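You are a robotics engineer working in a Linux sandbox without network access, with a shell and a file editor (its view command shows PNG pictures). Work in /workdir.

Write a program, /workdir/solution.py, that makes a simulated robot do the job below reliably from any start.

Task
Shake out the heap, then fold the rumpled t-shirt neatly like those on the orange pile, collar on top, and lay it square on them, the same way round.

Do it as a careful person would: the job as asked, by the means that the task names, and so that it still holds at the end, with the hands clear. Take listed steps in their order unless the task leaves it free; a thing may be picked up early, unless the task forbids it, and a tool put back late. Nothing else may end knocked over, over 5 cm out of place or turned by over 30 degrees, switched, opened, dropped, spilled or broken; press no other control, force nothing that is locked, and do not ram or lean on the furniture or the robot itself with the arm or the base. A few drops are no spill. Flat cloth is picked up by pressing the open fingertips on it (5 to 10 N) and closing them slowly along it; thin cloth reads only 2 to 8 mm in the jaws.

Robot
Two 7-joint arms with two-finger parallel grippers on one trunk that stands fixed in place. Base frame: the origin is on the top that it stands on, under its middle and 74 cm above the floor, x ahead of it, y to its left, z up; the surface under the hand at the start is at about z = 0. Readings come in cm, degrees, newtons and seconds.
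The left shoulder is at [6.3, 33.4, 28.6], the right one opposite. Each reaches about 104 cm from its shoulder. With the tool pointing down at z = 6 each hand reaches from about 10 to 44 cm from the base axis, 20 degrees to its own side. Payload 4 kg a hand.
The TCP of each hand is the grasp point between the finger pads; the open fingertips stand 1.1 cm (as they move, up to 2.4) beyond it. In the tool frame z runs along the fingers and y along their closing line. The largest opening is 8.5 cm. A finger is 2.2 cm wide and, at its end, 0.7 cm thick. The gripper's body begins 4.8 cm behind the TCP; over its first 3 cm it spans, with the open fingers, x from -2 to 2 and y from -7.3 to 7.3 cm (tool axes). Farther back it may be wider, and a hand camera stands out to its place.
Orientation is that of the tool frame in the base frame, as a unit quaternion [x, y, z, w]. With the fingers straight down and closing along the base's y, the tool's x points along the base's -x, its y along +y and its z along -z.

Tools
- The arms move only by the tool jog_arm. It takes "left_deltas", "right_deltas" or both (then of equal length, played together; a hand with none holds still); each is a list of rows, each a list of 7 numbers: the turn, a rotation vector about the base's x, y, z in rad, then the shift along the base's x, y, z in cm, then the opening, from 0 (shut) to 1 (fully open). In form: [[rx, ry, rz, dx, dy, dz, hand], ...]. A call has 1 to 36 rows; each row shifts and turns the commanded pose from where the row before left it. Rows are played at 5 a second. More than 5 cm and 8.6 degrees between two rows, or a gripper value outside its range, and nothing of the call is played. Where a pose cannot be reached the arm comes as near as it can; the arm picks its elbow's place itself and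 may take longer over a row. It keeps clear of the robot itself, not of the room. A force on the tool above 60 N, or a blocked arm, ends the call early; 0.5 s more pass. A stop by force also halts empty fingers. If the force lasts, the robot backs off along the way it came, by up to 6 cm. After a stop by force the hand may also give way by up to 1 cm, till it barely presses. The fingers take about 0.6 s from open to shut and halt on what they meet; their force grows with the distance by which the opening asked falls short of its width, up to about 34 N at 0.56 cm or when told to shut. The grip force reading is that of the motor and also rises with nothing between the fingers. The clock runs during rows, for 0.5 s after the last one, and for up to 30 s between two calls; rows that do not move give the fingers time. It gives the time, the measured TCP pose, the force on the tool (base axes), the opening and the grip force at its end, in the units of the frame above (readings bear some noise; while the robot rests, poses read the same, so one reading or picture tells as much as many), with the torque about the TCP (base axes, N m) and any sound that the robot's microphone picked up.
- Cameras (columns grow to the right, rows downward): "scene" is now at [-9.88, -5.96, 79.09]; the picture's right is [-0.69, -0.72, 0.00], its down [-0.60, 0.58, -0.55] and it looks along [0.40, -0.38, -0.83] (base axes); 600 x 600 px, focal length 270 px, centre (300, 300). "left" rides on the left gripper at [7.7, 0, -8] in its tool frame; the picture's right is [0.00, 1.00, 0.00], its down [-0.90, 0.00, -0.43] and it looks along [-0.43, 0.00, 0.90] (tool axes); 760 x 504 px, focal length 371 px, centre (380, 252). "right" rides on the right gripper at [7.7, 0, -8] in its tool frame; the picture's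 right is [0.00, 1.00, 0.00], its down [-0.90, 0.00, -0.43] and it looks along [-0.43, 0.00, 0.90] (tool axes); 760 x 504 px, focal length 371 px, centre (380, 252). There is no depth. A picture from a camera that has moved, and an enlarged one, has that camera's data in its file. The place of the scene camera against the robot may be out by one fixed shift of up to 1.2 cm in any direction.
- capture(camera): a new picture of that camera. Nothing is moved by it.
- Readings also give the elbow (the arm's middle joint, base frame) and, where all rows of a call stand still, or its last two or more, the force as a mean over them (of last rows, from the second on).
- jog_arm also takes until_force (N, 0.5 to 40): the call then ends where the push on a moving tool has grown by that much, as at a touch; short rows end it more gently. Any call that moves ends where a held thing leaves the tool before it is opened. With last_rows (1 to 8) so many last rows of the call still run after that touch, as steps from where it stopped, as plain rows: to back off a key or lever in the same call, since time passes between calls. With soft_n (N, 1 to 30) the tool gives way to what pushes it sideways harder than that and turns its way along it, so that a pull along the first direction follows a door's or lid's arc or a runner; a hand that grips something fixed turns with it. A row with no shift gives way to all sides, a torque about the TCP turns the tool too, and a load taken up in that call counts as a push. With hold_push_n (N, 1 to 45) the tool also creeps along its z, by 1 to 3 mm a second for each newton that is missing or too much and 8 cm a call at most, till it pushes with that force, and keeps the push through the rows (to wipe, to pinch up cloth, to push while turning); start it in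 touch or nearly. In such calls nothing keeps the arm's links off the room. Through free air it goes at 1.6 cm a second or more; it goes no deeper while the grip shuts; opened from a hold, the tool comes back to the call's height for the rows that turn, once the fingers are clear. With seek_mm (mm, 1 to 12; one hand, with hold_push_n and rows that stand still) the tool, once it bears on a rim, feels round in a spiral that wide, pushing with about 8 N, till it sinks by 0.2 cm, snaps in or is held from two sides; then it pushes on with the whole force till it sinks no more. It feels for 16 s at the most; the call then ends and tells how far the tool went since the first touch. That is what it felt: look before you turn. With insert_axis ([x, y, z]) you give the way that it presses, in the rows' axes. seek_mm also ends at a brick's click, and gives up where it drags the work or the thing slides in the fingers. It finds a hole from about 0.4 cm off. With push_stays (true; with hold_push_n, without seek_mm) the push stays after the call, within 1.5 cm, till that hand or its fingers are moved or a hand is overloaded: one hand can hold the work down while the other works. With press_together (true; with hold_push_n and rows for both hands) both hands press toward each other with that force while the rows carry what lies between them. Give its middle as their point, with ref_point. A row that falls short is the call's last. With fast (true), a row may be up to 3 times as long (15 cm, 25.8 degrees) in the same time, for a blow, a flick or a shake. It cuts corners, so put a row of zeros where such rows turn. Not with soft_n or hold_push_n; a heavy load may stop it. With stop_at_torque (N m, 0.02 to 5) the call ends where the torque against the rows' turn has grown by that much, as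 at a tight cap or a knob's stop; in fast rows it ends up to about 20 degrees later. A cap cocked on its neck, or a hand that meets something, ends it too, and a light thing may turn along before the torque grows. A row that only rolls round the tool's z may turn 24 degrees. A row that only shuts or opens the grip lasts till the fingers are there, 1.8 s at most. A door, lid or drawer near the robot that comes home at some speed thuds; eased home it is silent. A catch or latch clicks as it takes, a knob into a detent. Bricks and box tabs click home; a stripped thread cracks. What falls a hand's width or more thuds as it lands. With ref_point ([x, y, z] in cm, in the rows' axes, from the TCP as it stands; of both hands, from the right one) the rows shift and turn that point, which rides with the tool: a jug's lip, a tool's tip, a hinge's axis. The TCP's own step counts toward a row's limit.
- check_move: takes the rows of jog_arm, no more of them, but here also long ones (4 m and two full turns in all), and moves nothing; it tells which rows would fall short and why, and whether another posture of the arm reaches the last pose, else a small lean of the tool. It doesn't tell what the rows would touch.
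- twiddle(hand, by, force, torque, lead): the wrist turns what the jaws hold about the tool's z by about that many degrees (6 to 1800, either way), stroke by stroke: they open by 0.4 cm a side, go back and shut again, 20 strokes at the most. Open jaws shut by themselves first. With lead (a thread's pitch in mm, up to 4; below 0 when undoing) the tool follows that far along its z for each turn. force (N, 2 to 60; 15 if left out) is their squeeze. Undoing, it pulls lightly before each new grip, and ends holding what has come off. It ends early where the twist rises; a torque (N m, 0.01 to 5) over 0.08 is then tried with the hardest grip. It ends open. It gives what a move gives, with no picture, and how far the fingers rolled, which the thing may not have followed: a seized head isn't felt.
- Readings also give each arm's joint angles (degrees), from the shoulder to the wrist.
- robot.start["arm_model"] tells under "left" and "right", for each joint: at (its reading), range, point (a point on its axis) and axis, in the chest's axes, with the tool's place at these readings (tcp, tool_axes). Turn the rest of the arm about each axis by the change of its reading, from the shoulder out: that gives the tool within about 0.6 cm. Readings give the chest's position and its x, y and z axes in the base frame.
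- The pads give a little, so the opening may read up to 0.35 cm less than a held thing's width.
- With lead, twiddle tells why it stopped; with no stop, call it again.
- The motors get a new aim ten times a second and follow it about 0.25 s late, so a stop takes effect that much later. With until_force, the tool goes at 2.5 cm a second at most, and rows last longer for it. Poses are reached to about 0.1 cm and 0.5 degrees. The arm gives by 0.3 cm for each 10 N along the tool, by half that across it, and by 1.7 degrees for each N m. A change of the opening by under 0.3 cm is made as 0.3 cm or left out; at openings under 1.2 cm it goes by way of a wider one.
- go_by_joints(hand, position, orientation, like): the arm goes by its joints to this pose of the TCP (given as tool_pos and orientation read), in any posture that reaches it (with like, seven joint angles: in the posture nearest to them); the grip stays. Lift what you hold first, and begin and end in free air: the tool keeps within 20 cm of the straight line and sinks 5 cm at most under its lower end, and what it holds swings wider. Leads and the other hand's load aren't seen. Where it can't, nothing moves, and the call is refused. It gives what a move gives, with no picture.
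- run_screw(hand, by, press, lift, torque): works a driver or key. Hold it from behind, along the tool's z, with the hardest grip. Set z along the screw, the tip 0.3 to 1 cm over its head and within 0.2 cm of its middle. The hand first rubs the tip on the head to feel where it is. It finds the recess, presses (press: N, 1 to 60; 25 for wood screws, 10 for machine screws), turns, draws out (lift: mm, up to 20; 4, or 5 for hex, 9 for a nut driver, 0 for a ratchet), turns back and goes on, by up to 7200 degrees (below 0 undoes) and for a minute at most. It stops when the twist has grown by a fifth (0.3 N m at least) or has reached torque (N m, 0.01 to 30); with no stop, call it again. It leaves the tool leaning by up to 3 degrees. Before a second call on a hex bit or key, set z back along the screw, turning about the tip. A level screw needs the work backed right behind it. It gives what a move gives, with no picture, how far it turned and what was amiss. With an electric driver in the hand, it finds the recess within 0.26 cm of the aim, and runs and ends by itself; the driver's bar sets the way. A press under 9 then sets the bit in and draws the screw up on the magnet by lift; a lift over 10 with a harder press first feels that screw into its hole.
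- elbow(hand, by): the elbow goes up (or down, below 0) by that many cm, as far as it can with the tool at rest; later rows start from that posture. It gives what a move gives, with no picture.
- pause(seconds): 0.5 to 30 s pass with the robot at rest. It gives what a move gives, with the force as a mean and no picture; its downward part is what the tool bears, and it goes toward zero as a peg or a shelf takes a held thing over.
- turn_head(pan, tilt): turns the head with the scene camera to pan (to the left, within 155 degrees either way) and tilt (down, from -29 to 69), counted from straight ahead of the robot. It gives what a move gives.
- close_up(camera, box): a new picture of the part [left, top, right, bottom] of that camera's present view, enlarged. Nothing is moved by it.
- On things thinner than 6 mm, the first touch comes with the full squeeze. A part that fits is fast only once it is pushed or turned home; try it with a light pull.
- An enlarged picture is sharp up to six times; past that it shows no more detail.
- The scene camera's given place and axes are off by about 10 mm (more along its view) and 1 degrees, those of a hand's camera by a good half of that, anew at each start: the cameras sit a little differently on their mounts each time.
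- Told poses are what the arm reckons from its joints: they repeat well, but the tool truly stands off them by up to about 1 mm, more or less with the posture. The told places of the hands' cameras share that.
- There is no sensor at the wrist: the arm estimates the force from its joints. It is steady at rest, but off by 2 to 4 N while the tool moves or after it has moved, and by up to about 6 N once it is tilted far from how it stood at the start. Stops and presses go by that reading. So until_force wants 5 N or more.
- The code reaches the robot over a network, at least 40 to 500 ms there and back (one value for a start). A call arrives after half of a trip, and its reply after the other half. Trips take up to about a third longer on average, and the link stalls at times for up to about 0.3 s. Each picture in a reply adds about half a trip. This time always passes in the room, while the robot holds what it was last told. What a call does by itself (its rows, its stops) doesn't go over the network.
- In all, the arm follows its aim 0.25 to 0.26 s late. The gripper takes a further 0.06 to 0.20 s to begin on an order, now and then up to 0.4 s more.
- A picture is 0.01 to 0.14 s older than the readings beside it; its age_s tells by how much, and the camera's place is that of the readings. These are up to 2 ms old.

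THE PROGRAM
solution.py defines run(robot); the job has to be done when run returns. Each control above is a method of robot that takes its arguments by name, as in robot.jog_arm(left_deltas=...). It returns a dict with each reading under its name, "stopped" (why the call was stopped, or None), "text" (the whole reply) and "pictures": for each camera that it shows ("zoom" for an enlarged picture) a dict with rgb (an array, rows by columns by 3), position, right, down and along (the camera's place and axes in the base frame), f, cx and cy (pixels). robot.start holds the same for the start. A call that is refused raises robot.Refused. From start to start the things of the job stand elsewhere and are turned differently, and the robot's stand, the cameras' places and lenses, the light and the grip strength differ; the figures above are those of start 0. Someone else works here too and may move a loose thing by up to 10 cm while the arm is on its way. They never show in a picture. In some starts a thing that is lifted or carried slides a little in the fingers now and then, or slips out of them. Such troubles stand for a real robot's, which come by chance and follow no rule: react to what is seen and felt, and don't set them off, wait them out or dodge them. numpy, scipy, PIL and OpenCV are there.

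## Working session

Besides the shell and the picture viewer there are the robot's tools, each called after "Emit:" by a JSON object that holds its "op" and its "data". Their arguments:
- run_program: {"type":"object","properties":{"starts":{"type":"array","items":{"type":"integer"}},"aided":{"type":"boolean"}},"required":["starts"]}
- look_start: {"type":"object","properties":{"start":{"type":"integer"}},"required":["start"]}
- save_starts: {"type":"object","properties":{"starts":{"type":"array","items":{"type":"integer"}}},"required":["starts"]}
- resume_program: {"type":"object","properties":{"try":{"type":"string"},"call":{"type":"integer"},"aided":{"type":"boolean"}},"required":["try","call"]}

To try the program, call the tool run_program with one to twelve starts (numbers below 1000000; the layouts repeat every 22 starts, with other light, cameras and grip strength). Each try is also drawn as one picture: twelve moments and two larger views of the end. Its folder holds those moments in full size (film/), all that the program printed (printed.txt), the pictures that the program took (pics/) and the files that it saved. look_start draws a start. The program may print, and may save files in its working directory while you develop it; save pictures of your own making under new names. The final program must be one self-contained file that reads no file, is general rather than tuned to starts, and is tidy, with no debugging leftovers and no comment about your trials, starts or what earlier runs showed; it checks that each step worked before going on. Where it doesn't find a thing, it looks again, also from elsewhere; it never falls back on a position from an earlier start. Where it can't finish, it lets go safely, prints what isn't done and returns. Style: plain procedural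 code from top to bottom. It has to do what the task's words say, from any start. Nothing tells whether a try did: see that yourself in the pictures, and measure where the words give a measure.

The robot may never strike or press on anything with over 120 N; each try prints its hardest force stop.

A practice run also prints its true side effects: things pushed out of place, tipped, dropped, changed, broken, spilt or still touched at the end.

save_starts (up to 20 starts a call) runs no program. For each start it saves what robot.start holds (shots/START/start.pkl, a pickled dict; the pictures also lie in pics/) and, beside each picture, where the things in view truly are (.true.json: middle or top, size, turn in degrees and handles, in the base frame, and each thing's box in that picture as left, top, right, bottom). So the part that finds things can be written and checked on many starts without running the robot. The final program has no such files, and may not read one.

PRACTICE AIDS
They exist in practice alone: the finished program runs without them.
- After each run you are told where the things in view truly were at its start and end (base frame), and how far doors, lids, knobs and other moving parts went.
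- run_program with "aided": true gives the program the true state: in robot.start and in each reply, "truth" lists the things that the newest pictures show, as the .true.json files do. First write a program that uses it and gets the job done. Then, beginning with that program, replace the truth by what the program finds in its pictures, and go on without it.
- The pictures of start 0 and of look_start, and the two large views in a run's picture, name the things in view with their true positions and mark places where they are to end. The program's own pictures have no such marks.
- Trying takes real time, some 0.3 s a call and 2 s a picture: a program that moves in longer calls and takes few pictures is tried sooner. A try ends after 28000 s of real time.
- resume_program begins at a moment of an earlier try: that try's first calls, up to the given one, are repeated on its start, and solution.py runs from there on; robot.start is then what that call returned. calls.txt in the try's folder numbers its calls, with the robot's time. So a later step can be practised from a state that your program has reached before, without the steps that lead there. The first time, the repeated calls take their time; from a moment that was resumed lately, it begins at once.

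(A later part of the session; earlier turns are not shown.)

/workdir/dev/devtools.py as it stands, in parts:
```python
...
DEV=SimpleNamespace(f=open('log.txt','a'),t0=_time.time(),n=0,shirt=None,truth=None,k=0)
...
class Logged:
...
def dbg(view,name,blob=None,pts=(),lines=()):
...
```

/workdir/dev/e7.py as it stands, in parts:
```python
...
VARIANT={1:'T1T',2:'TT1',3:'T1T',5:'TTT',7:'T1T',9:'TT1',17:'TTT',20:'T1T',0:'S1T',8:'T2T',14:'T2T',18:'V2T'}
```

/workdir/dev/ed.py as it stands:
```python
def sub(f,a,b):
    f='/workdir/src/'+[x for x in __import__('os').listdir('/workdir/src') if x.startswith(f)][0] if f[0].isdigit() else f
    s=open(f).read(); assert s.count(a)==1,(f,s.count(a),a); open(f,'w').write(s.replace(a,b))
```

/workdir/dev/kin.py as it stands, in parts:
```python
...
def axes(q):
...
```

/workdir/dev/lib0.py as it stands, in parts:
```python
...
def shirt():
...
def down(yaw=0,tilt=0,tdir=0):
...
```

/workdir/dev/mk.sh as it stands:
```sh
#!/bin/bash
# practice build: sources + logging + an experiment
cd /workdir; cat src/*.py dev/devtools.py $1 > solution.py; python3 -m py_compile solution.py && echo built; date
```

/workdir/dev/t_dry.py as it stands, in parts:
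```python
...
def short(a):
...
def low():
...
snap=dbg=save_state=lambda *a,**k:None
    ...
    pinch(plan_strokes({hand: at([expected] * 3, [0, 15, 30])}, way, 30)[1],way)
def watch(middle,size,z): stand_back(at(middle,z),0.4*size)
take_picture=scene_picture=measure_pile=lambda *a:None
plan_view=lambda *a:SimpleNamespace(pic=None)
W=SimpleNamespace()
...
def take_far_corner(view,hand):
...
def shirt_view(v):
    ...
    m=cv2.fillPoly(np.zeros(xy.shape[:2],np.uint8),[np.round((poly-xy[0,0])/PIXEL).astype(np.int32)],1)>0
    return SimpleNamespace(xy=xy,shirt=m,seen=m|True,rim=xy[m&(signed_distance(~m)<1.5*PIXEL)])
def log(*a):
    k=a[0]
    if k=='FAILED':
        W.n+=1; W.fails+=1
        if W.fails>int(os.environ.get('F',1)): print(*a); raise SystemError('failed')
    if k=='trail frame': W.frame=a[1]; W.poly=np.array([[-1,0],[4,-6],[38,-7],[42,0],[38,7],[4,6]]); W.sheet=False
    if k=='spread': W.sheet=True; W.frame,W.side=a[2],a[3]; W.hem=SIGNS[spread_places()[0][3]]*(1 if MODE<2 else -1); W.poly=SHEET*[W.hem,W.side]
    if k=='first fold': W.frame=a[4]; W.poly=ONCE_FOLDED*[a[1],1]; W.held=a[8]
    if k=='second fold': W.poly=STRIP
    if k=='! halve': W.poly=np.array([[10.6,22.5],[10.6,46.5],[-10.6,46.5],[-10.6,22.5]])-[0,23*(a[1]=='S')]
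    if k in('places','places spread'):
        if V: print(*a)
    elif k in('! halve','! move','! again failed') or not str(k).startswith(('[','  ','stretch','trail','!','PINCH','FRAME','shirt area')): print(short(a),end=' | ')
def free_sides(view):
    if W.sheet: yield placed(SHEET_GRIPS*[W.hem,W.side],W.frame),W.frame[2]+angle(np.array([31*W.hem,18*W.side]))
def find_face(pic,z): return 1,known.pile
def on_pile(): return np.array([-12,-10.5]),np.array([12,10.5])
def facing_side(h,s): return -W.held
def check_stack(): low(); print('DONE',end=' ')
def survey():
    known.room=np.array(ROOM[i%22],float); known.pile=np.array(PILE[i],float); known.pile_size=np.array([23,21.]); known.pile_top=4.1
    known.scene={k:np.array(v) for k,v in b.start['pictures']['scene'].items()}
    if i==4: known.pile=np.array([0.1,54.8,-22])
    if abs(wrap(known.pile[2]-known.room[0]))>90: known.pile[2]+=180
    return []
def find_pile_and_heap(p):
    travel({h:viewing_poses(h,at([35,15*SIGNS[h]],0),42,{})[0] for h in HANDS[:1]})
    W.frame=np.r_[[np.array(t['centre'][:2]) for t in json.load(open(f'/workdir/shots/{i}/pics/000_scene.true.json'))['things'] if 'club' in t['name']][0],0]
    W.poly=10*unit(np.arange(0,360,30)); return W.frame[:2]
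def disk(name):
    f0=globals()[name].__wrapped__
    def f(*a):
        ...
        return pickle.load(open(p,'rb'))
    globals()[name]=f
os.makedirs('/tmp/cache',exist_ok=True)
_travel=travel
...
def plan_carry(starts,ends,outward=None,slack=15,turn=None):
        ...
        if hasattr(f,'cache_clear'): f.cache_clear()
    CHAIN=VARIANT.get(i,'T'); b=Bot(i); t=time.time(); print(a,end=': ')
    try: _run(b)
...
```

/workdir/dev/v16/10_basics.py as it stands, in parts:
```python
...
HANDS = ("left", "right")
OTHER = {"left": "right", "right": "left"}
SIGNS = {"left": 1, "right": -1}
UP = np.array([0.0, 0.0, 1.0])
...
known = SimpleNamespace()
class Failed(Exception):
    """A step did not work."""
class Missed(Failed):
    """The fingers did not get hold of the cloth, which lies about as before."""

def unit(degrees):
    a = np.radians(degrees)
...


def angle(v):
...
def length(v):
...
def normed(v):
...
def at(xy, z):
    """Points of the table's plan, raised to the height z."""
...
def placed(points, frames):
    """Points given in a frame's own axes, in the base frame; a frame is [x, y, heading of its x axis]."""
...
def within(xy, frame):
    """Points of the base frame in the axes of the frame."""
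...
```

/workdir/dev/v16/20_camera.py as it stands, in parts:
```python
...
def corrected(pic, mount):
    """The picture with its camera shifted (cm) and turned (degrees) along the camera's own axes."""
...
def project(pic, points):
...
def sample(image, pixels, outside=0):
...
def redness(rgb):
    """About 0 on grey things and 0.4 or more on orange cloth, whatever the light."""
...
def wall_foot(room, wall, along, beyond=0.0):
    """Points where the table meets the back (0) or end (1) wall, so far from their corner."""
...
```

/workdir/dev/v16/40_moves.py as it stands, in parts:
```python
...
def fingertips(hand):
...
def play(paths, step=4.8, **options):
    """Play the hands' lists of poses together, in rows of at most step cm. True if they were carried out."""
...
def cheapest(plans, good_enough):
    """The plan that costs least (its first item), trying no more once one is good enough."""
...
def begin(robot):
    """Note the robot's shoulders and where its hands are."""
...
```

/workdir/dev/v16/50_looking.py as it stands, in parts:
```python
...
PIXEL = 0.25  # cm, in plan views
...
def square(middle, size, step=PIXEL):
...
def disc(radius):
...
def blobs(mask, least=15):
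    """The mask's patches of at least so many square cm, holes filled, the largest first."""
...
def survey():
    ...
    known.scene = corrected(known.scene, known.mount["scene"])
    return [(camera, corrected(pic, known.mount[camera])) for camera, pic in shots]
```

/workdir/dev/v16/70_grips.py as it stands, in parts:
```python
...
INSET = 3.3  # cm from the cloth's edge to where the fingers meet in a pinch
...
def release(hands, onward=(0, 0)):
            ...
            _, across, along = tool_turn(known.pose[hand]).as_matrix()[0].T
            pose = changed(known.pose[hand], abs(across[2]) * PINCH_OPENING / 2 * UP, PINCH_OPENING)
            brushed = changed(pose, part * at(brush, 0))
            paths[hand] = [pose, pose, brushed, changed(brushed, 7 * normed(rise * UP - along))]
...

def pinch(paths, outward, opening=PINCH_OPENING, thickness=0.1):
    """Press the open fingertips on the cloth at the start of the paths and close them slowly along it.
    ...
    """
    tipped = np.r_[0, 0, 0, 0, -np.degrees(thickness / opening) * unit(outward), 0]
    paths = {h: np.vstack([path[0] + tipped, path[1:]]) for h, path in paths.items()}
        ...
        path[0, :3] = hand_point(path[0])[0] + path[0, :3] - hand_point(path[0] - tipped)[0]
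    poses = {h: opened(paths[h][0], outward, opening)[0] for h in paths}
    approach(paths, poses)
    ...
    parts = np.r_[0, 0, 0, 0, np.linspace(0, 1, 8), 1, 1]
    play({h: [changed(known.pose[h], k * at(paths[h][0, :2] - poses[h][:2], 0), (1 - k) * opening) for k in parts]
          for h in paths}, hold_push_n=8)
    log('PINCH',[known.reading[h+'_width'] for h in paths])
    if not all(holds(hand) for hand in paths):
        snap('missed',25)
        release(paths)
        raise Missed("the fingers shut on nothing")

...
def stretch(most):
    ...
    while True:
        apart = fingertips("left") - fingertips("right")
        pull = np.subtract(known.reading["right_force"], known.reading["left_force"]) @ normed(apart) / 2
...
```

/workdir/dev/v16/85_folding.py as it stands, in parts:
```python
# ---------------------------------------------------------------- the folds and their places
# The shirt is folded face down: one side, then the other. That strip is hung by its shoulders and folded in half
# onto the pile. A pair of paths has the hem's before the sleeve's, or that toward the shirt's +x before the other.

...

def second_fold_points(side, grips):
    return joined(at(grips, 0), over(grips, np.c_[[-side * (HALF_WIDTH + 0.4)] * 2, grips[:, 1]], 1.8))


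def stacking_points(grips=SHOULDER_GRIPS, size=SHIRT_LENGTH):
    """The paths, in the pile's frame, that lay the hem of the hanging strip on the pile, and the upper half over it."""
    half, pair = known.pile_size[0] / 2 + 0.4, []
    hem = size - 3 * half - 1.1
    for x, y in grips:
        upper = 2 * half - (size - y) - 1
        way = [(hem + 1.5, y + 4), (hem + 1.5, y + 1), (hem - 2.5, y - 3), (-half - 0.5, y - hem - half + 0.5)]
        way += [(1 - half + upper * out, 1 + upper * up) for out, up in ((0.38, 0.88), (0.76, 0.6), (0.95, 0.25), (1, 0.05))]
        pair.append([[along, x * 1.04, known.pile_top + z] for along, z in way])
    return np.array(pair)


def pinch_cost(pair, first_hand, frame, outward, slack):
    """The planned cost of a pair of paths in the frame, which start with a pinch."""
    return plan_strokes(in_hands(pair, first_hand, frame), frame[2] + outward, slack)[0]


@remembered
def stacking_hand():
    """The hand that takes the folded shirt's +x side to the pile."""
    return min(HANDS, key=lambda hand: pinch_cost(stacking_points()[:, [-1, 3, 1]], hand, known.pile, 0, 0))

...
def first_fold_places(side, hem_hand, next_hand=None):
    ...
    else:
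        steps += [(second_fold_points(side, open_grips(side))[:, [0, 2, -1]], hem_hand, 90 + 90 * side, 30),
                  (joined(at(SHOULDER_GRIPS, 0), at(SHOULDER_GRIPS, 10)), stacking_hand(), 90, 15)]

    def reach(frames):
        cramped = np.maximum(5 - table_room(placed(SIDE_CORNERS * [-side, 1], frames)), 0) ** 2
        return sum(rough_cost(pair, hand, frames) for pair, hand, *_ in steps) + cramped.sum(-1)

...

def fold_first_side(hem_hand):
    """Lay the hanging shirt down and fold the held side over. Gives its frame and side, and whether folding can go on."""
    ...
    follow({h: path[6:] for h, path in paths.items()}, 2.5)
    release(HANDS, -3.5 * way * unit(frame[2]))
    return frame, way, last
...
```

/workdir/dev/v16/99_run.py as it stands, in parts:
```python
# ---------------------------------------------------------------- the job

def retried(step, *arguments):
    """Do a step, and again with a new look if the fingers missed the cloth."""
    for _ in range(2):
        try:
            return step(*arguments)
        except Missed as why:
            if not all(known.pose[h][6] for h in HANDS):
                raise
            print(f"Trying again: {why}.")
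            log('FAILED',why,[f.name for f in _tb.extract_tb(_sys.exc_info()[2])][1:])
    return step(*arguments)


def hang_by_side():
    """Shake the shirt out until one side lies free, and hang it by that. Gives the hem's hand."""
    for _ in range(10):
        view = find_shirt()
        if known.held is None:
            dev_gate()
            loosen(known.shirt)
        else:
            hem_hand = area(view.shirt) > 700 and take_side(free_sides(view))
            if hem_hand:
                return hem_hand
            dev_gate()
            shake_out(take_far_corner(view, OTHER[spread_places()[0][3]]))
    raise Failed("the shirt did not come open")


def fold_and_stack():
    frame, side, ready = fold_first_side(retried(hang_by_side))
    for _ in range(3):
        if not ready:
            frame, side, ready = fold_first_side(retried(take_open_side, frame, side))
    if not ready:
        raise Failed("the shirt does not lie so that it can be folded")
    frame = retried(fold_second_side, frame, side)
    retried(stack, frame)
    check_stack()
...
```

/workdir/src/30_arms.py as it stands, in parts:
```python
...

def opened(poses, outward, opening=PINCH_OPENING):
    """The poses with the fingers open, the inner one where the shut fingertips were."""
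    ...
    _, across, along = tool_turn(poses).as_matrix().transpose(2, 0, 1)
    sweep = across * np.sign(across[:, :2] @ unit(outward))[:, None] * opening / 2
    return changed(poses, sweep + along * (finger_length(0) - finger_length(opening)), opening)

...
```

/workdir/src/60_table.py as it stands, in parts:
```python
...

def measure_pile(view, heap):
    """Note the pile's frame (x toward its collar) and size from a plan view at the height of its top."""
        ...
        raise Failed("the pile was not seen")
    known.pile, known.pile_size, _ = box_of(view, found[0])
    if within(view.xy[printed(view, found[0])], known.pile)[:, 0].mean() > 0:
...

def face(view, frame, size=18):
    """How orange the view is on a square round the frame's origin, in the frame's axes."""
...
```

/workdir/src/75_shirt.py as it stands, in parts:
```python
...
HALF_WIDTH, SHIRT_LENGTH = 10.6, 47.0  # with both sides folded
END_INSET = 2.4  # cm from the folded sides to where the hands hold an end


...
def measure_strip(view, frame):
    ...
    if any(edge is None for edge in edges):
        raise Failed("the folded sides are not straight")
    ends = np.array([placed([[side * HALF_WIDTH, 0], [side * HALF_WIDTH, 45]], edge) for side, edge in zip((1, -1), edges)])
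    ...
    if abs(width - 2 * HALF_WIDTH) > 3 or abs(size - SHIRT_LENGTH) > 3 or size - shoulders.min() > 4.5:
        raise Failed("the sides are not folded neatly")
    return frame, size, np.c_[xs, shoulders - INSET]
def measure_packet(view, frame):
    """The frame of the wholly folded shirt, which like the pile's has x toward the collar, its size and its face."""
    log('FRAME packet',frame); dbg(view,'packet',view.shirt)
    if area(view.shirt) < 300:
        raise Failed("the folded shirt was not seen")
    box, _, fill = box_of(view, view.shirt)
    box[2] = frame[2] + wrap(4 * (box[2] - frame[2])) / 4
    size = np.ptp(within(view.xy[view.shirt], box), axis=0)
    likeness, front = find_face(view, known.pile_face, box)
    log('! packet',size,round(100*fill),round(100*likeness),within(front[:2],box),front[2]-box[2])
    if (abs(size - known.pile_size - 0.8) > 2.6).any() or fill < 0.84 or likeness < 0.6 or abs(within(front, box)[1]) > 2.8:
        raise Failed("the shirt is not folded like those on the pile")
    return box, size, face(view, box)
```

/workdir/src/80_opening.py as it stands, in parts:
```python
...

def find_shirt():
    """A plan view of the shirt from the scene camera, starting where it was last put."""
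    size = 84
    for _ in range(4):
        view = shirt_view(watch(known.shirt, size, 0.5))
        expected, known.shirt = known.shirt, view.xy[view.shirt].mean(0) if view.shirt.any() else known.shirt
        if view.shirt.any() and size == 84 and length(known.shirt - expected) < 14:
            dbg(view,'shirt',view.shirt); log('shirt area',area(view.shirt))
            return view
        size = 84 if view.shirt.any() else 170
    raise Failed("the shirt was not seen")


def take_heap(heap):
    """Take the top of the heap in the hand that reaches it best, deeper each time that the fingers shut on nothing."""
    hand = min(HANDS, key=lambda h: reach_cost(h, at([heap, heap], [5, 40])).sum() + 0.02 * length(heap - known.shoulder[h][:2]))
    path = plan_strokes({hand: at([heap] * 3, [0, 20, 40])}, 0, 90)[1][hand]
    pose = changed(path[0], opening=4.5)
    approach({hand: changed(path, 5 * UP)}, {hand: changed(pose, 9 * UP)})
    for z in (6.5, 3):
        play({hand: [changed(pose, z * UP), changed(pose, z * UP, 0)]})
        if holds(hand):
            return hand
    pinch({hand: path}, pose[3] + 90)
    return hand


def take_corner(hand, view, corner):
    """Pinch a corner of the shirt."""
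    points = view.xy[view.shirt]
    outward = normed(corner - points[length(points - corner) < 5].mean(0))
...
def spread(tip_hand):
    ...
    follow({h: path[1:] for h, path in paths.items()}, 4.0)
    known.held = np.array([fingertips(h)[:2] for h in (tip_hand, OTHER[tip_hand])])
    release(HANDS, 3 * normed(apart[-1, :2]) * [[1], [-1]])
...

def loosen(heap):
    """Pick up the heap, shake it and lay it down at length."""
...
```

```bash
cd /workdir; cat > /tmp/e4.py <<'E'
exec(open('/workdir/dev/ed.py').read())
def cut(f,a,b,new):
    f='/workdir/src/'+[x for x in __import__('os').listdir('/workdir/src') if x.startswith(f)][0]
    s=open(f).read(); i=s.index(a); j=s.index(b,i) if b else len(s); open(f,'w').write(s[:i]+new+s[j:])
sub('10','''def unit(degrees):''','''class Untidy(Failed):
    """The shirt does not lie as the next step needs it."""


def unit(degrees):''')
cut('60','def face(',None,'''def face(pic, z, frame, size=18):
    """How orange the picture is on a square at the height z round the frame's origin, in the frame's axes."""
    pixels = project(pic, at(placed(square((0, 0), size), frame), z))
    return cv2.GaussianBlur(sample(redness(pic["rgb"]), pixels), (0, 0), 0.4 / PIXEL)


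def find_face(pic, z, wanted, near):
    """(likeness, frame) of the place near the frame that looks most like the wanted face."""
    image, matches = face(pic, z, near, 64), []
    for turn in range(-30, 31):
        turned = sample(image, (placed(square((0, 0), 42), [0, 0, turn]) + 32) / PIXEL)
        _, likeness, _, cell = cv2.minMaxLoc(cv2.matchTemplate(turned, wanted, cv2.TM_CCOEFF_NORMED))
        frame = near + [0, 0, turn]
        matches.append((likeness, np.array([*placed([PIXEL * np.array(cell) - 12], frame)[0], frame[2]])))
    return max(matches, key=lambda match: match[0])


def follow_pile(pic, least=0.0):
    """Note where the pile is now, if it has moved by at least so many cm. False if its top is not seen."""
    likeness, frame = find_face(pic, known.pile_top, known.pile_face, known.pile)
    moved = length((frame - known.pile) / [1, 1, 4])
    log('! pile' if moved>1.5 and likeness>0.75 or not least else 'pile',round(100*likeness),within(frame[:2],known.pile),frame[2]-known.pile[2])
    if likeness > 0.75 and moved >= least:
        known.pile = frame
        for places in (stacking_hand, first_fold_places, spread_places) if moved > 2.5 else ():
            places.cache_clear()
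    return likeness > 0.75


def find_pile_and_heap(pics):
    """Tell the pile from the heap, measure the pile from above, and note the heap's middle. Looks about as needed."""
    for along in (20.0, 45.0, 70.0, 30.0):
        view = common_view(pics, (30, 0), 170, 3.0)
        cores = blobs(cv2.morphologyEx(solid(view.cloth).astype(np.uint8), cv2.MORPH_OPEN, disc(4)), 120)[:2]
        if len(cores) == 2:
            cores.sort(key=lambda blob: -box_of(view, blob)[2] * blob.sum() ** 0.25)
            middles = [view.xy[blob].mean(0) for blob in cores]
            for pile, known.shirt in (middles, middles[::-1]):
                pics = [look_down(pile, 44, 4.0).pic] + pics
                known.pile_top = print_height(pics, pile)
                if measured_pile(plan_view(pics[0], pile, 44, known.pile_top), known.shirt):
                    return
        pics = [look_down(wall_foot(known.room, 0, along, -40.0), 60, 0, distance=50).pic] + pics
    raise Failed("the pile and the heap were not both found")

''')
cut('60','def measure_pile','def face(','''def measured_pile(view, heap):
    """Note the pile's frame (x toward its collar), size and face from a plan view of its top. True if it is seen."""
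    own = length(view.xy - view.xy.mean((0, 1))) < length(view.xy - heap) + 4
    found = blobs(cv2.morphologyEx(solid(view.cloth & own).astype(np.uint8), cv2.MORPH_OPEN, disc(3)), 250)
    if not found or not printed(view, found[0]).any() or box_of(view, found[0])[2] < 0.85:
        return False
    known.pile, known.pile_size, fill = box_of(view, found[0])
    if within(view.xy[printed(view, found[0])], known.pile)[:, 0].mean() > 0:
        known.pile[2] += 180
    known.pile_face = face(view.pic, view.z, known.pile)
    log('! pile at',known.pile,known.pile_size,round(100*fill),known.pile_top); dbg(view,'pile',found[0])
    return True


''')
sub('60','known.pile, known.pile_size, fill = box_of','known.pile, known.pile_size, _ = box_of'); sub('60','round(100*fill),known.pile_top','round(100*_),known.pile_top')
sub('70','''    if not all(holds(hand) for hand in paths):
        snap('missed',25)
        release(paths)
        raise Missed("the fingers shut on nothing")''','''    if not all(holds(hand) and known.reading[hand + "_width"] < 2.2 for hand in paths):
        snap('missed',25)
        release(paths)
        raise Missed("the fingers did not shut on cloth")''')
sub('70','''def pinch(paths, outward, opening=PINCH_OPENING, thickness=0.1):''','''def pinch(paths, outward, thickness=0.1):''')
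sub('70','np.degrees(thickness / opening)','np.degrees(thickness / PINCH_OPENING)')
sub('70','opened(paths[h][0], outward, opening)[0]','opened(paths[h][0], outward)[0]')
sub('70','(1 - k) * opening) for k in parts]\n          for h in paths}','(1 - k) * PINCH_OPENING)\n              for k in parts] for h in paths}')
sub('30','def opened(poses, outward, opening=PINCH_OPENING):','def opened(poses, outward):')
sub('30','''* opening / 2
    return changed(poses, sweep + along * (finger_length(0) - finger_length(opening)), opening)''','''* PINCH_OPENING / 2
    return changed(poses, sweep + along * (finger_length(0) - finger_length(PINCH_OPENING)), PINCH_OPENING)''')
for m in ("the folded sides are not straight","the sides are not folded neatly","the folded shirt was not seen","the shirt is not folded like those on the pile"):
    sub('75',f'Failed("{m}")',f'Untidy("{m}")')
sub('75','''    size = np.ptp(within(view.xy[view.shirt], box), axis=0)
    likeness, front = find_face(view, known.pile_face, box)''','''    points = within(view.xy[view.shirt], box)
    size, (likeness, front) = np.ptp(points, axis=0), find_face(view.pic, view.z, known.pile_face, box)''')
sub('75','''    return box, size, face(view, box)
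''','''    ys = (size[1] / 2 - END_INSET) * np.array([1, -1])
    return box, size[0], np.c_[FOLD_INSET - reach_along(points[:, ::-1] * [1, -1], ys), ys]
''')
sub('75','its size and its face.','its length and its fold\'s grips.')
sub('75','''where the hands hold an end''','''where the hands hold an end
FOLD_INSET = 3.0  # and from the last fold''')
cut('80','def find_shirt','def take_corner','''def find_shirt():
    """A plan view of the shirt on the table, looking first where it was last put."""
    size = 84
    for look in (watch, watch, watch, look_down, watch):
        view = look(known.shirt, size, 0.5)
        follow_pile(view.pic, 2.5)
        view = shirt_view(view)
        expected, known.shirt = known.shirt, view.xy[view.shirt].mean(0) if view.shirt.any() else known.shirt
        if view.shirt.any() and size == 84 and length(known.shirt - expected) < 14:
            dbg(view,'shirt',view.shirt); log('shirt area',area(view.shirt))
            return view
        size = 84 if view.shirt.any() else 170
    raise Untidy("the shirt was not seen on the table")


def take_heap(heap, floor):
    """Take the top of the heap in the hand that reaches it best, deeper each time that the fingers shut on nothing."""
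    hand = min(HANDS, key=lambda h: reach_cost(h, at([heap] * 2, [5, 40])).sum() + 0.02 * length(heap - known.shoulder[h][:2]))
    path = plan_strokes({hand: at([heap] * 3, [floor, 20, 40])}, 0, 90)[1][hand]
    pose = changed(path[0], opening=4.5)
    approach({hand: changed(path, 5 * UP)}, {hand: changed(pose, (9 - floor) * UP)})
    for z in () if floor else (6.5, 3):
        play({hand: [changed(pose, z * UP), changed(pose, z * UP, 0)]})
        if holds(hand):
            return hand
    pinch({hand: path}, pose[3] + 90)
    return hand


''')
cut('80','def loosen',None,'''def lay_down(hand, high):
    """Shake what the hand holds and lay it on the free table at length."""
    trail(hand, high, 4, 0)
    known.held, known.fold = fingertips(hand)[None, :2], None
    release([hand])


def loosen():
    """Pick up the heap, or the shirt from where it was put on the pile, shake it and lay it down."""
    on_pile = pile_distance(known.shirt) < -5
    if on_pile:
        known.held = known.shirt[None]
    else:
        find_shirt()
    lay_down(take_heap(known.shirt, known.pile_top * on_pile), 42)


def let_go():
    """Let down what the hands hold, on the free table, and open them."""
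    holding = [h for h in HANDS if holds(h) and fingertips(h)[2] > 9][:1]
    try:
        release([h for h in HANDS if not known.pose[h][6] and h not in holding])
        for hand in holding:
            lay_down(hand, max(fingertips(hand)[2], 36))
    except Failed as why:
        print(f"Letting go where the hands are: {why}.")
    release([h for h in HANDS if not known.pose[h][6]])

''')
sub('80','''    known.held = np.array([fingertips(h)[:2] for h in (tip_hand, OTHER[tip_hand])])''','''    known.held, known.fold = np.array([fingertips(h)[:2] for h in (tip_hand, OTHER[tip_hand])]), None''')
sub('80','''    raise Untidy("the shirt was not seen on the table")''','''    known.shirt, known.held = known.pile[:2], None
    raise Untidy("the shirt was not seen on the table")''')
# --- folding
sub('85','''# The shirt is folded face down: one side, then the other. That strip is hung by its shoulders and folded in half
# onto the pile. A pair of paths has the hem's before the sleeve's, or that toward the shirt's +x before the other.''',
'''# The shirt is folded face down: one side, then the other, then the shoulders onto the hem. It goes to the pile by
# that last fold. A pair of paths has the hem's before the sleeve's, or that toward the shirt's +x before the other.''')
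cut('85','def second_fold_points','def pinch_cost','''def second_fold_points(side, grips):
    """The paths that fold the open side over: with the collar in the middle, and a little farther at the springy hem."""
    at_sleeve = np.clip(HALF_WIDTH + 2 * (abs(grips[1, 0]) - SIDE_GRIPS[1, 0]), 9.8, 11.4)
    start, end = np.array([[8.8, 3], [at_sleeve, 36]]) * [-side, 1]
    along = normed(end - start)
    return joined(at(grips, 0), over(grips, start + ((grips - start) @ along)[:, None] * along, 1.8))


def halving_points(grips=SHOULDER_GRIPS, size=SHIRT_LENGTH):
    """The paths that fold the shoulders onto the hem."""
    return joined(at(grips, 0), over(grips, np.c_[grips[:, 0], [size / 2 - 0.3] * 2], 2.5))


def stacking_points(ys=SHOULDER_GRIPS[:, 0], size=SHIRT_LENGTH / 2 + 1):
    """The paths, in the pile's frame, that lay the folded shirt on it, collar first, as it hangs by its last fold."""
    end, drop = size / 2 - 0.4, size - FOLD_INSET + 0.2
    way = (-1, drop + 4), (-1, drop + 1.2), (1.5, drop - 2.5), (0.57 * drop, 0.52 * drop), (0.86 * drop, 5), (drop, 2)
    return np.array([[[end - back, y, known.pile_top + z] for back, z in way] for y in ys])


''')
sub('85','stacking_points()[:, [-1, 3, 1]], hand, known.pile, 0, 0))','stacking_points()[:, [1, 3, -1]], hand, known.pile, 0, 0))')
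sub('85','''        steps += [(second_fold_points(side, open_grips(side))[:, [0, 2, -1]], hem_hand, 90 + 90 * side, 30),
                  (joined(at(SHOULDER_GRIPS, 0), at(SHOULDER_GRIPS, 10)), stacking_hand(), 90, 15)]
''','''        fold = SHOULDER_GRIPS * [1, 0.5]
        steps += [(second_fold_points(side, open_grips(side))[:, [0, 2, -1]], hem_hand, 90 + 90 * side, 30),
                  (halving_points()[:, [0, 2, -1]], stacking_hand(), 90, 15),
                  (joined(at(fold, 0), at(fold, 12)), stacking_hand(), 90, 15)]
''')
sub('85','''        cramped = np.maximum(5 - table_room(placed(SIDE_CORNERS * [-side, 1], frames)), 0) ** 2
''','''        cramped = np.maximum(5 - table_room(placed(np.vstack([SIDE_CORNERS * [-side, 1], SHOULDER_GRIPS + [0, 2]]), frames)), 0) ** 2
''')
cut('85','def fold_first_side','    apart = fingertips','''def fold_first_side(hem_hand, span):
    """Lay the hanging shirt down and fold the held side over. True if it is then meant to lie ready for the next fold."""
    span = min(span - 1, SIDE_SPAN + 1.5)
''')
cut('85','''    release(HANDS, -3.5 * way * unit(frame[2]))''',None,'''    known.held, known.fold = fingertips(hem_hand)[None, :2], (frame, way)
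    release(HANDS, -3.5 * way * unit(frame[2]))
    return last


def fold_over(points, frame, outward, slack, thickness):
    """Pinch the shirt's edge at the start of a pair of paths in the frame, fold it over and let go."""
    hands = sorted(HANDS, key=lambda hand: rough_cost(points, hand, frame))
    cost, paths = cheapest((plan_strokes(in_hands(points, hand, frame), outward, slack) for hand in hands), 25)
    log('! fold',round(cost))
    pinch(paths, outward, thickness)
    known.held, known.fold = frame[None, :2], None
    follow({h: path[1:] for h, path in paths.items()}, 2.7)
    release(HANDS, -3.5 * unit(outward))


def fold_second_side(frame, side):
    """Fold the open side over, so that the strip is as wide as the pile. Gives the strip's frame."""
    frame, grips, neat = open_side(find_shirt(), frame, side)
    if not neat:
        raise Untidy("the first fold is not neat")
    fold_over(second_fold_points(side, grips), frame, frame[2] + 90 + 90 * side, 30, 0.1)
    known.shirt = placed([[0, 23]], frame)[0]
    return frame


def fold_in_half(frame):
    """Fold the strip's shoulders onto its hem. Gives the frame of the folded shirt, with x toward the collar."""
    frame, size, grips = measure_strip(find_shirt(), frame)
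    fold_over(halving_points(grips, size), frame, frame[2] + 90, 15, 0.3)
    known.shirt = placed([[0, size / 4]], frame)[0]
    return np.array([*known.shirt, frame[2] - 90])


def lay_on_pile(frame):
    """Lift the folded shirt by its last fold and lay it on the pile. Gives the face that it had on the table."""
    if not follow_pile(look_down(known.pile, 44, known.pile_top).pic):
        raise Untidy("the pile's top does not lie free")
    view = shirt_view(look_down(frame, 50, 1.0))
    frame, size, grips = measure_packet(view, frame)
    starts = by_hand(placed(at(grips, 0), frame), stacking_hand())
    ends = in_hands(stacking_points(grips[:, 1], size), stacking_hand(), known.pile)
    cost, paths = plan_carry(starts, ends, frame[2] + 180)
    log('! move',round(cost))
    pinch(paths, frame[2] + 180, 0.5)
    paths = carry(paths, 3.5)
    settle(HANDS)
    snap('over',26)
    follow({h: path[1:] for h, path in paths.items()}, 2.5)
    snap('down',22)
    known.shirt, known.held = known.pile[:2], None
    release(HANDS, -3.5 * unit(known.pile[2]))
    return face(view.pic, view.z, frame)


def check_stack(own_face):
    """Look whether the shirt has kept its shape and lies square on the pile, with nothing hanging over."""
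    view = look_down(known.pile, 50, known.pile_top + 1)
    likeness, frame = find_face(view.pic, view.z, own_face, known.pile)
    eye, cloth = view.pic["position"], view.xy[[*blobs(view.cloth), view.seen][0]]
    beyond = np.min([pile_distance(eye[:2] + (cloth - eye[:2]) * (eye[2] - z) / (eye[2] - view.z))
                     for z in (0, view.z / 2, view.z + 1)], 0).max()
    off = within(frame, known.pile)
    dbg(view,'endclose',lines=[placed(np.array([[1,1],[1,-1],[-1,-1],[-1,1]])*known.pile_size/2,known.pile)]); log('FRAME endclose',known.pile)
    log('! done',round(100*likeness),off,frame[2]-known.pile[2],'beyond',round(beyond,1)); log('TRUTH',DEV.truth)
    if likeness < 0.75 or abs(off).max() > 2 or abs(frame[2] - known.pile[2]) > 7 or beyond > 2.6:
        raise Untidy("the shirt does not lie neatly and square on the pile")

''')
open('/workdir/src/99_run.py','w').write('''
# ---------------------------------------------------------------- the job

TIME_LIMIT = 1200  # seconds, after which the shirt is not shaken out anew


def retried(step, *arguments):
    """Do a step, and again with a new look if the hands lost the cloth or found no way."""
    for _ in range(2):
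        try:
            return step(*arguments)
        except Untidy:
            raise
        except Failed as why:
            print(f"Trying again: {why}.")
            log('FAILED',why,[f.name for f in _tb.extract_tb(_sys.exc_info()[2])][1:])
            let_go()
    return step(*arguments)


def free_sides(view):
    """The grips for the sides by which the shirt can be hung, going by its outline and by how it was laid down."""
    sides = fitted_sides(view)
    if not sides and known.fold:
        frame, grips, _ = open_side(view, *known.fold)
        if abs(length(grips[1] - grips[0]) - SIDE_SPAN) < 5:
            outward = unit(frame[2] + 90 + 90 * known.fold[1])
            sides = side_grips(view, *placed(grips, frame) + INSET * outward, outward)
    if not sides and len(known.held) == 2:
        sides = likely_side(view, known.held)
        log('! guess',len(sides))
    return sides


def hang_by_side():
    """Shake the shirt out until one side lies free, and hang it by that. Gives the hem's hand and the hands' span."""
    for _ in range(10):
        dev_gate()
        if known.held is None:
            loosen()
        view = find_shirt()
        hem_hand = area(view.shirt) > 700 and take_side(free_sides(view))
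        if not hem_hand:
            shake_out(take_far_corner(view, OTHER[spread_places()[0][-1]]))
            continue
        span = stretch(48)
        if span < 32:
            raise Failed("the hands do not hold one side of the shirt")
        if span < 45:
            return hem_hand, span
        spread(hem_hand)
    raise Failed("the shirt did not come open")


def fold_and_stack():
    for _ in range(4):
        if fold_first_side(*retried(hang_by_side)):
            break
    frame = retried(fold_second_side, *known.fold)
    frame = retried(fold_in_half, frame)
    own_face = retried(lay_on_pile, frame)
    retried(check_stack, own_face)


def run(robot):
    begin(robot)
    try:
        pics = survey()
        map_reach()
        find_pile_and_heap(pics)
    except Failed as why:
        print(f"Not done: {why}.")
        return
    known.held = known.fold = None
    for _ in range(25):
        try:
            fold_and_stack()
            print("The shirt lies folded on the pile.")
            log('! SUCCESS')
            if not dev_again(): return
        except Failed as why:
            print(f"Starting over: {why}.")
            log('FAILED',why,[f.name for f in _tb.extract_tb(_sys.exc_info()[2])][1:])
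            let_go()
        if known.reading["time"] > TIME_LIMIT:
            break
    print("Not done: the shirt does not lie neatly folded on the pile.")
''')
sub('50','''    return [(camera, corrected(pic, known.mount[camera])) for camera, pic in shots]''','''    return [corrected(pic, known.mount[camera]) for camera, pic in shots]''')
E
python3 /tmp/e4.py; cat > dev/e8.py <<'E'
import sys as _sys
class OutOfTime(BaseException): pass
WALL,GATE=5600,4300
def dev_gate():
    if _time.time()-DEV.t0>GATE: raise OutOfTime()
def dev_again(): return _time.time()-DEV.t0<WALL-2300
_run=run
def run(robot):
    try: _run(Logged(robot))
    except OutOfTime: log('! out of wall time')
    except Exception: log(_tb.format_exc()); print(_tb.format_exc()[-300:])
E
python3 - <<'E'
exec(open('/workdir/dev/ed.py').read())
f='/workdir/dev/t_dry.py'
s=open(f).read()
a=s.index('def log(*a):'); b=s.index('def survey')
s=s[:a]+'''def log(*a):
    k=a[0]
    if k=='FAILED':
        W.n+=1; W.fails+=1
        if W.fails>int(os.environ.get('F',1)): print(*a); raise SystemError('failed')
    if k=='trail frame': W.frame=a[1]; W.poly=np.array([[-1,0],[4,-6],[38,-7],[42,0],[38,7],[4,6]]); W.sheet=False
    if k=='spread':
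        W.opts[tuple(placed(a[3][None,:2]*[0,15],a[2])[0].round(3))]=a
    if k=='first fold': W.frame=a[4]; W.poly=ONCE_FOLDED*[a[1],1]; W.held=a[8]; W.sheet=False
    if k in('places','places spread'):
        if V: print(*a)
    elif k=='! fold':
        print('B' if len(W.poly)>4 else 'S',a[1],end=' | '); W.poly=STRIP if len(W.poly)>4 else STRIP*[1,.51]
    elif k in('! move',) or not str(k).startswith(('[','  ','stretch','trail','!','PINCH','FRAME','shirt area','spread')): print(short(a),end=' | ')
_spread=spread
def spread(tip):
    W.opts={}; _spread(tip); a=W.opts[tuple(known.shirt.round(3))]
    print(f'spread {a[1]:.0f}+{a[4]:.0f} sw{a[5]} {a[6][0]}{a[7][0]}',end=' | ')
    W.sheet=True; W.frame,W.side=a[2],a[3][1]; W.hem=SIGNS[tip]*(1 if MODE<2 else -1); W.poly=SHEET*[W.hem,W.side]
def fitted_sides(view):
    return [(placed(SHEET_GRIPS*[W.hem,W.side],W.frame),W.frame[2]+angle(np.array([31*W.hem,18*W.side])))] if W.sheet else []
def find_face(pic,z,w,near): return 1,near
def stretch(most): return min(most,38) if most<50 else 53
def printed(v,b): return b&False
def face(*a): pass
def dev_again(): return False
known.pile_face=None
def look_down(target,size,z,hands=HANDS,distance=42,f=look_down): f(target,size,z,hands,distance); return SimpleNamespace(pic=None)
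def facing_side(h,s): return -W.held
def check_stack(f): low(); print('DONE',end=' ')
'''+s[b:]
s=s.replace("def watch(middle,size,z): stand_back(at(middle,z),0.4*size)","def watch(middle,size,z): stand_back(at(middle,z),0.4*size); return SimpleNamespace(pic=None)")
s=s.replace("seen=m|True,","seen=m|True,pic=None,z=0,").replace("return W.frame[:2]","known.shirt=W.frame[:2]").replace("CHAIN=VARIANT.get(i,'T'); ","")
s=s.replace("    globals()[name]=f\n","    f.cache_clear=lambda:None; globals()[name]=f\n")
open(f,'w').write(s)
E
rm -rf /tmp/cache; bash dev/mk.sh dev/e8.py; (V=1 python3 dev/t_dry.py 1.0 1.1 3.0 3.1 7.0 7.1 > /tmp/a.txt 2>&1 &  V=1 python3 dev/t_dry.py 0.0 0.1 17.0 17.1 4.0 4.1 > /tmp/b.txt 2>&1; wait); cat /tmp/a.txt /tmp/b.txt | cut -c1-420
```

```text
built
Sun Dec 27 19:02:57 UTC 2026
1.0: pile 100 [0. 0.] 0.0 | pile 100 [0. 0.] 0.0 | LOW -0.3 left [ 24. -15.  14.] | places 1 left None [(165, [49.0, 27.0, 130.0]), (171, [53.0, 31.0, 130.0]), (179, [54.0, 26.0, 120.0])]
places 1 right None [(288, [61.0, 6.0, 70.0]), (319, [60.0, -1.0, 60.0]), (458, [57.0, 6.0, 70.0])]
places -1 left None [(78, [60.0, 17.0, 120.0]), (99, [62.0, 21.0, 120.0]), (104, [56.0, 17.0, 120.0])]
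places -1 right None [(140, [44.0, -21.0, 40.0]), (165, [51.0, -15.0, 50.0]), (193, [50.0, -15.0, 40.0])]
places 1 left left [(67, [11.0, 8.0, 250.0]), (71, [13.0, 12.0, 250.0]), (83, [14.0, 9.0, 240.0])]
places -1 left left [(40, [56.0, 13.0, 120.0]), (49, [60.0, 17.0, 120.0]), (58, [52.0, 9.0, 120.0])]
places 1 right left [(61, [57.0, 6.0, 70.0]), (69, [51.0, 0.0, 70.0]), (114, [55.0, 2.0, 70.0])]
places -1 right left [(86, [6.0, 9.0, 280.0]), (134, [7.0, 8.0, 290.0]), (228, [12.0, 22.0, 250.0])]
places spread [(24, [37.0, 20.0, 20.0], np.int64(-1), 22, 'right'), (29, [38.0, 23.0, 10.0], np.int64(-1), 22, 'right'), (30, [33.0, 16.0, 20.0], np.int64(-1), 22, 'right'), (30, [46.0, -7.0, 60.0], np.int64(1), 22, 'left'), (37, [17.0, 4.0, 80.0], np.int64(-1), 22, 'left')]
spread 24+43 sw22 rr | pile 100 [0. 0.] 0.0 | take 10 | Z-1l 101 [ 60.  17. 120.] True | pile 100 [0. 0.] 0.0 | B 9 | pile 100 [0. 0.] 0.0 | S 31 | ! move 33 | DONE The shirt lies folded on the pile.
cpu 35.8 sim 151.0 resets 4
1.1: pile 100 [0. 0.] 0.0 | pile 100 [0. 0.] 0.0 | LOW -0.3 left [ 24. -15.  14.] | spread 24+43 sw22 rr | pile 100 [0. 0.] 0.0 | take 10 | Z-1l 165 [ 56.  13. 120.] False | pile 100 [0. 0.] 0.0 | take 17 | Z-1l 100 [ 60.  17. 120.] True | pile 100 [0. 0.] 0.0 | B 9 | pile 100 [0. 0.] 0.0 | S 31 | ! move 33 | DONE The shirt lies folded on the pile.
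cpu 27.3 sim 191.5 resets 5
3.0: pile 100 [0. 0.] 0.0 | pile 100 [0. 0.] 0.0 | places 1 left None [(217, [53.0, 33.0, 130.0]), (222, [49.0, 29.0, 130.0]), (307, [14.0, 22.0, 210.0])]
places 1 right None [(117, [56.0, -1.0, 60.0]), (190, [60.0, 3.0, 60.0]), (450, [57.0, 6.0, 70.0])]
places -1 left None [(139, [58.0, 21.0, 120.0]), (143, [58.0, 17.0, 120.0]), (166, [54.0, 17.0, 120.0])]
places -1 right None [(203, [48.0, -13.0, 40.0]), (222, [51.0, -13.0, 50.0]), (239, [47.0, -15.0, 50.0])]
places 1 right right [(41, [57.0, 6.0, 70.0]), (58, [12.0, 13.0, 260.0]), (63, [53.0, 2.0, 70.0])]
places -1 right right [(134, [29.0, -16.0, 10.0]), (157, [43.0, -17.0, 50.0]), (172, [36.0, -15.0, 20.0])]
places spread [(21, [48.0, -8.0, 50.0], np.int64(1), 22, 'left'), (30, [52.0, -2.0, 40.0], np.int64(1), 0, 'right'), (32, [46.0, -3.0, 60.0], np.int64(1), 22, 'left'), (33, [45.0, -4.0, 30.0], np.int64(1), 0, 'right'), (33, [52.0, -2.0, 40.0], np.int64(1), 22, 'right')]
spread 21+19 sw22 ll | pile 100 [0. 0.] 0.0 | take 16 | Z1r 217 [57.  6. 70.] False | pile 100 [0. 0.] 0.0 | take 23 | Z1r 163 [56. -1. 60.] True | pile 100 [0. 0.] 0.0 | LOW -2.3 left [15. -5.  3.] | B 16 | pile 100 [0. 0.] 0.0 | S 65 | LOW -0.6 right [14. 16.  6.] | ! move 23 | DONE The shirt lies folded on the pile.
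cpu 56.4 sim 185.7 resets 3
3.1: pile 100 [0. 0.] 0.0 | pile 100 [0. 0.] 0.0 | spread 21+19 sw22 ll | pile 100 [0. 0.] 0.0 | take 16 | Z1r 162 [56. -1. 60.] True | pile 100 [0. 0.] 0.0 | B 16 | pile 100 [0. 0.] 0.0 | S 65 | ! move 23 | DONE The shirt lies folded on the pile.
cpu 29.4 sim 159.5 resets 6
7.0: pile 100 [0. 0.] 0.0 | pile 100 [0. 0.] 0.0 | places 1 left None [(414, [37.0, 36.0, 150.0]), (532, [11.0, 21.0, 220.0]), (544, [42.0, 33.0, 140.0])]
places 1 right None [(181, [53.0, 4.0, 50.0]), (197, [53.0, -3.0, 40.0]), (251, [57.0, 4.0, 50.0])]
places -1 left None [(277, [64.0, 29.0, 120.0]), (291, [61.0, 24.0, 110.0]), (313, [60.0, 25.0, 120.0])]
places -1 right None [(308, [50.0, -4.0, 60.0]), (316, [49.0, -9.0, 50.0]), (341, [39.0, -10.0, 30.0])]
places 1 left right [(55, [12.0, 21.0, 240.0]), (68, [11.0, 18.0, 250.0]), (81, [11.0, 22.0, 250.0])]
places -1 left right [(179, [61.0, 24.0, 110.0]), (184, [58.0, 19.0, 100.0]), (207, [60.0, 23.0, 120.0])]
places 1 right right [(329, [60.0, 11.0, 60.0]), (523, [59.0, 16.0, 70.0]), (639, [47.0, 21.0, 90.0])]
places -1 right right [(121, [32.0, -13.0, 20.0]), (145, [46.0, -6.0, 60.0]), (149, [50.0, 2.0, 70.0])]
places spread [(23, [52.0, 2.0, 40.0], np.int64(1), 0, 'right'), (23, [46.0, -2.0, 50.0], np.int64(1), 22, 'left'), (29, [43.0, 0.0, 30.0], np.int64(1), 0, 'right'), (36, [55.0, 6.0, 50.0], np.int64(1), 0, 'right'), (36, [48.0, 0.0, 40.0], np.int64(1), 22, 'right')]
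spread 23+26 sw0 rr | pile 100 [0. 0.] 0.0 | take 13 | Z-1r 367 [50. -4. 60.] True | pile 100 [0. 0.] 0.0 | B 30 | pile 100 [0. 0.] 0.0 | S 156 | LOW -0.5 right [ 7. 13.  3.] | ! move 28 | Trying again: no clear way for the hands.
FAILED no clear way for the hands ['lay_on_pile', 'pinch', 'approach', 'travel', 'travel'] | LOW 0.0 left [34. 15. 10.] | ! move 28 | Trying again: no clear way for the hands.
FAILED no clear way for the hands ['lay_on_pile', 'pinch', 'approach', 'travel', 'travel']
    EXC SystemError: failed [('fold_and_stack', 1917), ('retried', 1872), ('log', 35)]
cpu 46.0 sim 144.2 resets 4
7.1: pile 100 [0. 0.] 0.0 | pile 100 [0. 0.] 0.0 | spread 23+26 sw0 rr | pile 100 [0. 0.] 0.0 | take 13 | Z1r 224 [53.  4. 50.] True | pile 100 [0. 0.] 0.0 | B 16 | pile 100 [0. 0.] 0.0 | S 170 | LOW -1.7 right [14. 27.  6.] | ! move 34 | LOW -7.0 right [33. 38. 16.] | SHORT 4.1 | DONE The shirt lies folded on the pile.
cpu 28.3 sim 163.3 resets 9
0.0: pile 100 [0. 0.] 0.0 | pile 100 [0. 0.] 0.0 | places 1 left None [(258, [14.0, 20.0, 210.0]), (259, [16.0, 24.0, 200.0]), (286, [16.0, 20.0, 200.0])]
places 1 right None [(154, [14.0, -22.0, 300.0]), (234, [14.0, -18.0, 300.0]), (282, [10.0, -20.0, 290.0])]
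places -1 left None [(607, [7.0, 6.0, 260.0]), (618, [8.0, 10.0, 250.0]), (631, [20.0, -14.0, 240.0])]
places -1 right None [(100, [14.0, -26.0, 330.0]), (131, [12.0, -22.0, 330.0]), (143, [18.0, -26.0, 330.0])]
places 1 left right [(311, [14.0, -22.0, 300.0]), (358, [10.0, -22.0, 290.0]), (485, [14.0, 20.0, 210.0])]
places -1 left right [(168, [53.0, -0.0, 110.0]), (176, [49.0, 2.0, 110.0]), (193, [50.0, -5.0, 100.0])]
places 1 right right [(133, [14.0, -22.0, 300.0]), (206, [10.0, -20.0, 290.0]), (212, [14.0, -18.0, 300.0])]
places -1 right right [(74, [14.0, -26.0, 330.0]), (101, [12.0, -22.0, 330.0]), (139, [16.0, -22.0, 330.0])]
places spread [(34, [16.0, -6.0, 100.0], np.int64(-1), 0, 'left'), (42, [22.0, -3.0, 110.0], np.int64(-1), 22, 'right'), (45, [42.0, 13.0, 140.0], np.int64(1), 22, 'right'), (56, [39.0, -15.0, 30.0], np.int64(1), 22, 'left'), (59, [16.0, 8.0, 80.0], np.int64(-1), 22, 'right')]
spread 34+29 sw0 ll | pile 100 [0. 0.] 0.0 | take 25 | Z-1r 132 [ 14. -26. 330.] True | pile 100 [0. 0.] 0.0 | B 8 | pile 100 [0. 0.] 0.0 | S 20 | ! move 17 | DONE The shirt lies folded on the pile.
cpu 38.9 sim 148.9 resets 0
0.1: pile 100 [0. 0.] 0.0 | pile 100 [0. 0.] 0.0 | spread 34+29 sw0 ll | pile 100 [0. 0.] 0.0 | take 25 | Z1r 206 [ 14. -22. 300.] True |     EXC AssertionError: [-0.03735652799616137, 0.1375327139968958, -0.057767171989486735, -4.350283431991787, 1.9313527321546724, 0.34521037291779777, 0.0] [('follow', 1126), ('play', 602), ('jog_arm', 16)]
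cpu 16.7 sim 81.0 resets 0
17.0: pile 100 [0. 0.] 0.0 | pile 100 [0. 0.] 0.0 | LOW -1.2 left [ 25. -11.  14.] | places 1 left None [(216, [51.0, 31.0, 130.0]), (225, [55.0, 35.0, 130.0]), (227, [56.0, 28.0, 110.0])]
places 1 right None [(191, [54.0, -1.0, 60.0]), (422, [59.0, 10.0, 70.0]), (510, [57.0, 6.0, 70.0])]
places -1 left None [(140, [58.0, 21.0, 120.0]), (146, [58.0, 17.0, 120.0]), (168, [61.0, 28.0, 130.0])]
places -1 right None [(245, [47.0, -15.0, 50.0]), (255, [48.0, -15.0, 40.0]), (276, [51.0, -11.0, 50.0])]
places 1 left left [(118, [11.0, 10.0, 250.0]), (120, [13.0, 14.0, 250.0]), (127, [14.0, 11.0, 240.0])]
places -1 left left [(56, [58.0, 17.0, 120.0]), (57, [54.0, 15.0, 120.0]), (71, [62.0, 21.0, 120.0])]
places 1 right left [(73, [57.0, 6.0, 70.0]), (103, [53.0, 4.0, 70.0]), (150, [49.0, 0.0, 70.0])]
places -1 right left [(131, [9.0, 24.0, 260.0]), (145, [10.0, 24.0, 250.0]), (257, [19.0, 8.0, 310.0])]
places spread [(27, [35.0, 22.0, 20.0], np.int64(-1), 22, 'right'), (35, [39.0, 26.0, 20.0], np.int64(-1), 22, 'right'), (42, [44.0, -5.0, 60.0], np.int64(1), 22, 'left'), (43, [31.0, 23.0, 30.0], np.int64(-1), 22, 'right'), (44, [52.0, -4.0, 40.0], np.int64(1), 0, 'right')]
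spread 27+35 sw22 rr | pile 100 [0. 0.] 0.0 | take 13 | Z-1l 174 [ 58.  17. 120.] True | pile 100 [0. 0.] 0.0 | B 8 | pile 100 [0. 0.] 0.0 | S 63 | Trying again: an arm would come too near something.
FAILED an arm would come too near something ['fold_in_half', 'fold_over', 'follow', 'play', 'safe_rows'] | Letting go where the hands are: an arm would come too near something.
pile 100 [0. 0.] 0.0 | LOW -9.3 right [ 23. -13.   6.] | SHORT 4.9 | Starting over: the sides are not folded neatly.
FAILED the sides are not folded neatly ['fold_and_stack', 'retried', 'fold_in_half', 'measure_strip']
    EXC SystemError: failed [('<module>', 99), ('run', 1939), ('log', 35)]
cpu 46.2 sim 134.5 resets 6
17.1: pile 100 [0. 0.] 0.0 | pile 100 [0. 0.] 0.0 | LOW -1.2 left [ 25. -11.  14.] | spread 27+35 sw22 rr | pile 100 [0. 0.] 0.0 | take 13 | Z-1l 249 [ 58.  17. 120.] False | pile 100 [0. 0.] 0.0 | take 18 | Z-1l 174 [ 58.  17. 120.] True | pile 100 [0. 0.] 0.0 | B 8 | pile 100 [0. 0.] 0.0 | S 63 | Trying again: an arm would come too near something.
FAILED an arm would come too near something ['fold_in_half', 'fold_over', 'follow', 'play', 'safe_rows'] | Letting go where the hands are: an arm would come too near something.
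Trying again: no clear way for the hands.
FAILED no clear way for the hands ['fold_in_half', 'find_shirt', 'watch', 'stand_back', 'travel', 'travel']
    EXC SystemError: failed [('fold_and_stack', 1916), ('retried', 1872), ('log', 35)]
cpu 41.2 sim 174.0 resets 7
4.0: pile 100 [0. 0.] 0.0 | pile 100 [0. 0.] 0.0 | places 1 left None [(553, [17.0, 17.0, 180.0]), (560, [23.0, 20.0, 170.0]), (687, [19.0, 21.0, 180.0])]
places 1 right None [(728, [29.0, -25.0, 0.0]), (738, [34.0, -21.0, 10.0]), (1314, [49.0, -3.0, 90.0])]
places -1 left None [(689, [34.0, 21.0, 170.0]), (993, [49.0, 3.0, 90.0]), (1031, [29.0, 25.0, 180.0])]
places -1 right None [(867, [23.0, -22.0, 10.0]), (927, [21.0, -16.0, 10.0]), (1036, [17.0, -17.0, 0.0])]
places 1 left left [(413, [47.0, 19.0, 90.0]), (427, [17.0, 16.0, 170.0]), (464, [47.0, 23.0, 90.0])]
places -1 left left [(279, [48.0, -3.0, 100.0]), (427, [48.0, 3.0, 100.0]), (515, [49.0, -3.0, 90.0])]
places 1 right left [(397, [47.0, -2.0, 70.0]), (538, [48.0, 5.0, 80.0]), (730, [49.0, 19.0, 90.0])]
places -1 right left [(260, [5.0, 7.0, 270.0]), (347, [2.0, 3.0, 280.0]), (465, [47.0, -19.0, 90.0])]
places spread [(60, [47.0, -7.0, 90.0], np.int64(1), 22, 'left'), (71, [17.0, 9.0, 70.0], np.int64(-1), 22, 'right'), (71, [43.0, 2.0, 100.0], np.int64(1), 22, 'left'), (74, [15.0, -11.0, 110.0], np.int64(-1), 22, 'left'), (83, [42.0, 22.0, 100.0], np.int64(1), 22, 'right')]
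spread 60+66 sw22 ll | pile 100 [0. 0.] 0.0 | LOW -9.3 left [43. 19.  8.] | SHORT 2.5 | take 19 | Trying again: no clear way for the hands.
FAILED no clear way for the hands ['hang_by_side', 'take_side', 'pinch', 'approach', 'travel', 'travel'] | pile 100 [0. 0.] 0.0 | take 19 | Trying again: no clear way for the hands.
FAILED no clear way for the hands ['hang_by_side', 'take_side', 'pinch', 'approach', 'travel', 'travel']
    EXC SystemError: failed [('fold_and_stack', 1913), ('retried', 1872), ('log', 35)]
cpu 56.0 sim 74.9 resets 3
4.1: pile 100 [0. 0.] 0.0 | pile 100 [0. 0.] 0.0 | spread 71+87 sw22 rr | pile 100 [0. 0.] 0.0 | LOW -6.1 right [ 47. -30.  30.] | SHORT 5.2 | take 32 | Z1l 664 [ 17.  17. 180.] True | pile 100 [0. 0.] 0.0 | B 15 | pile 100 [0. 0.] 0.0 | S 181 | LOW -0.9 left [ 11. -28.   6.] | ! move 2087 | LOW -15.7 right [-11.  50.   9.] | SHORT 7.0 | DONE The shirt lies folded on the pile.
cpu 40.8 sim 169.5 resets 8
```

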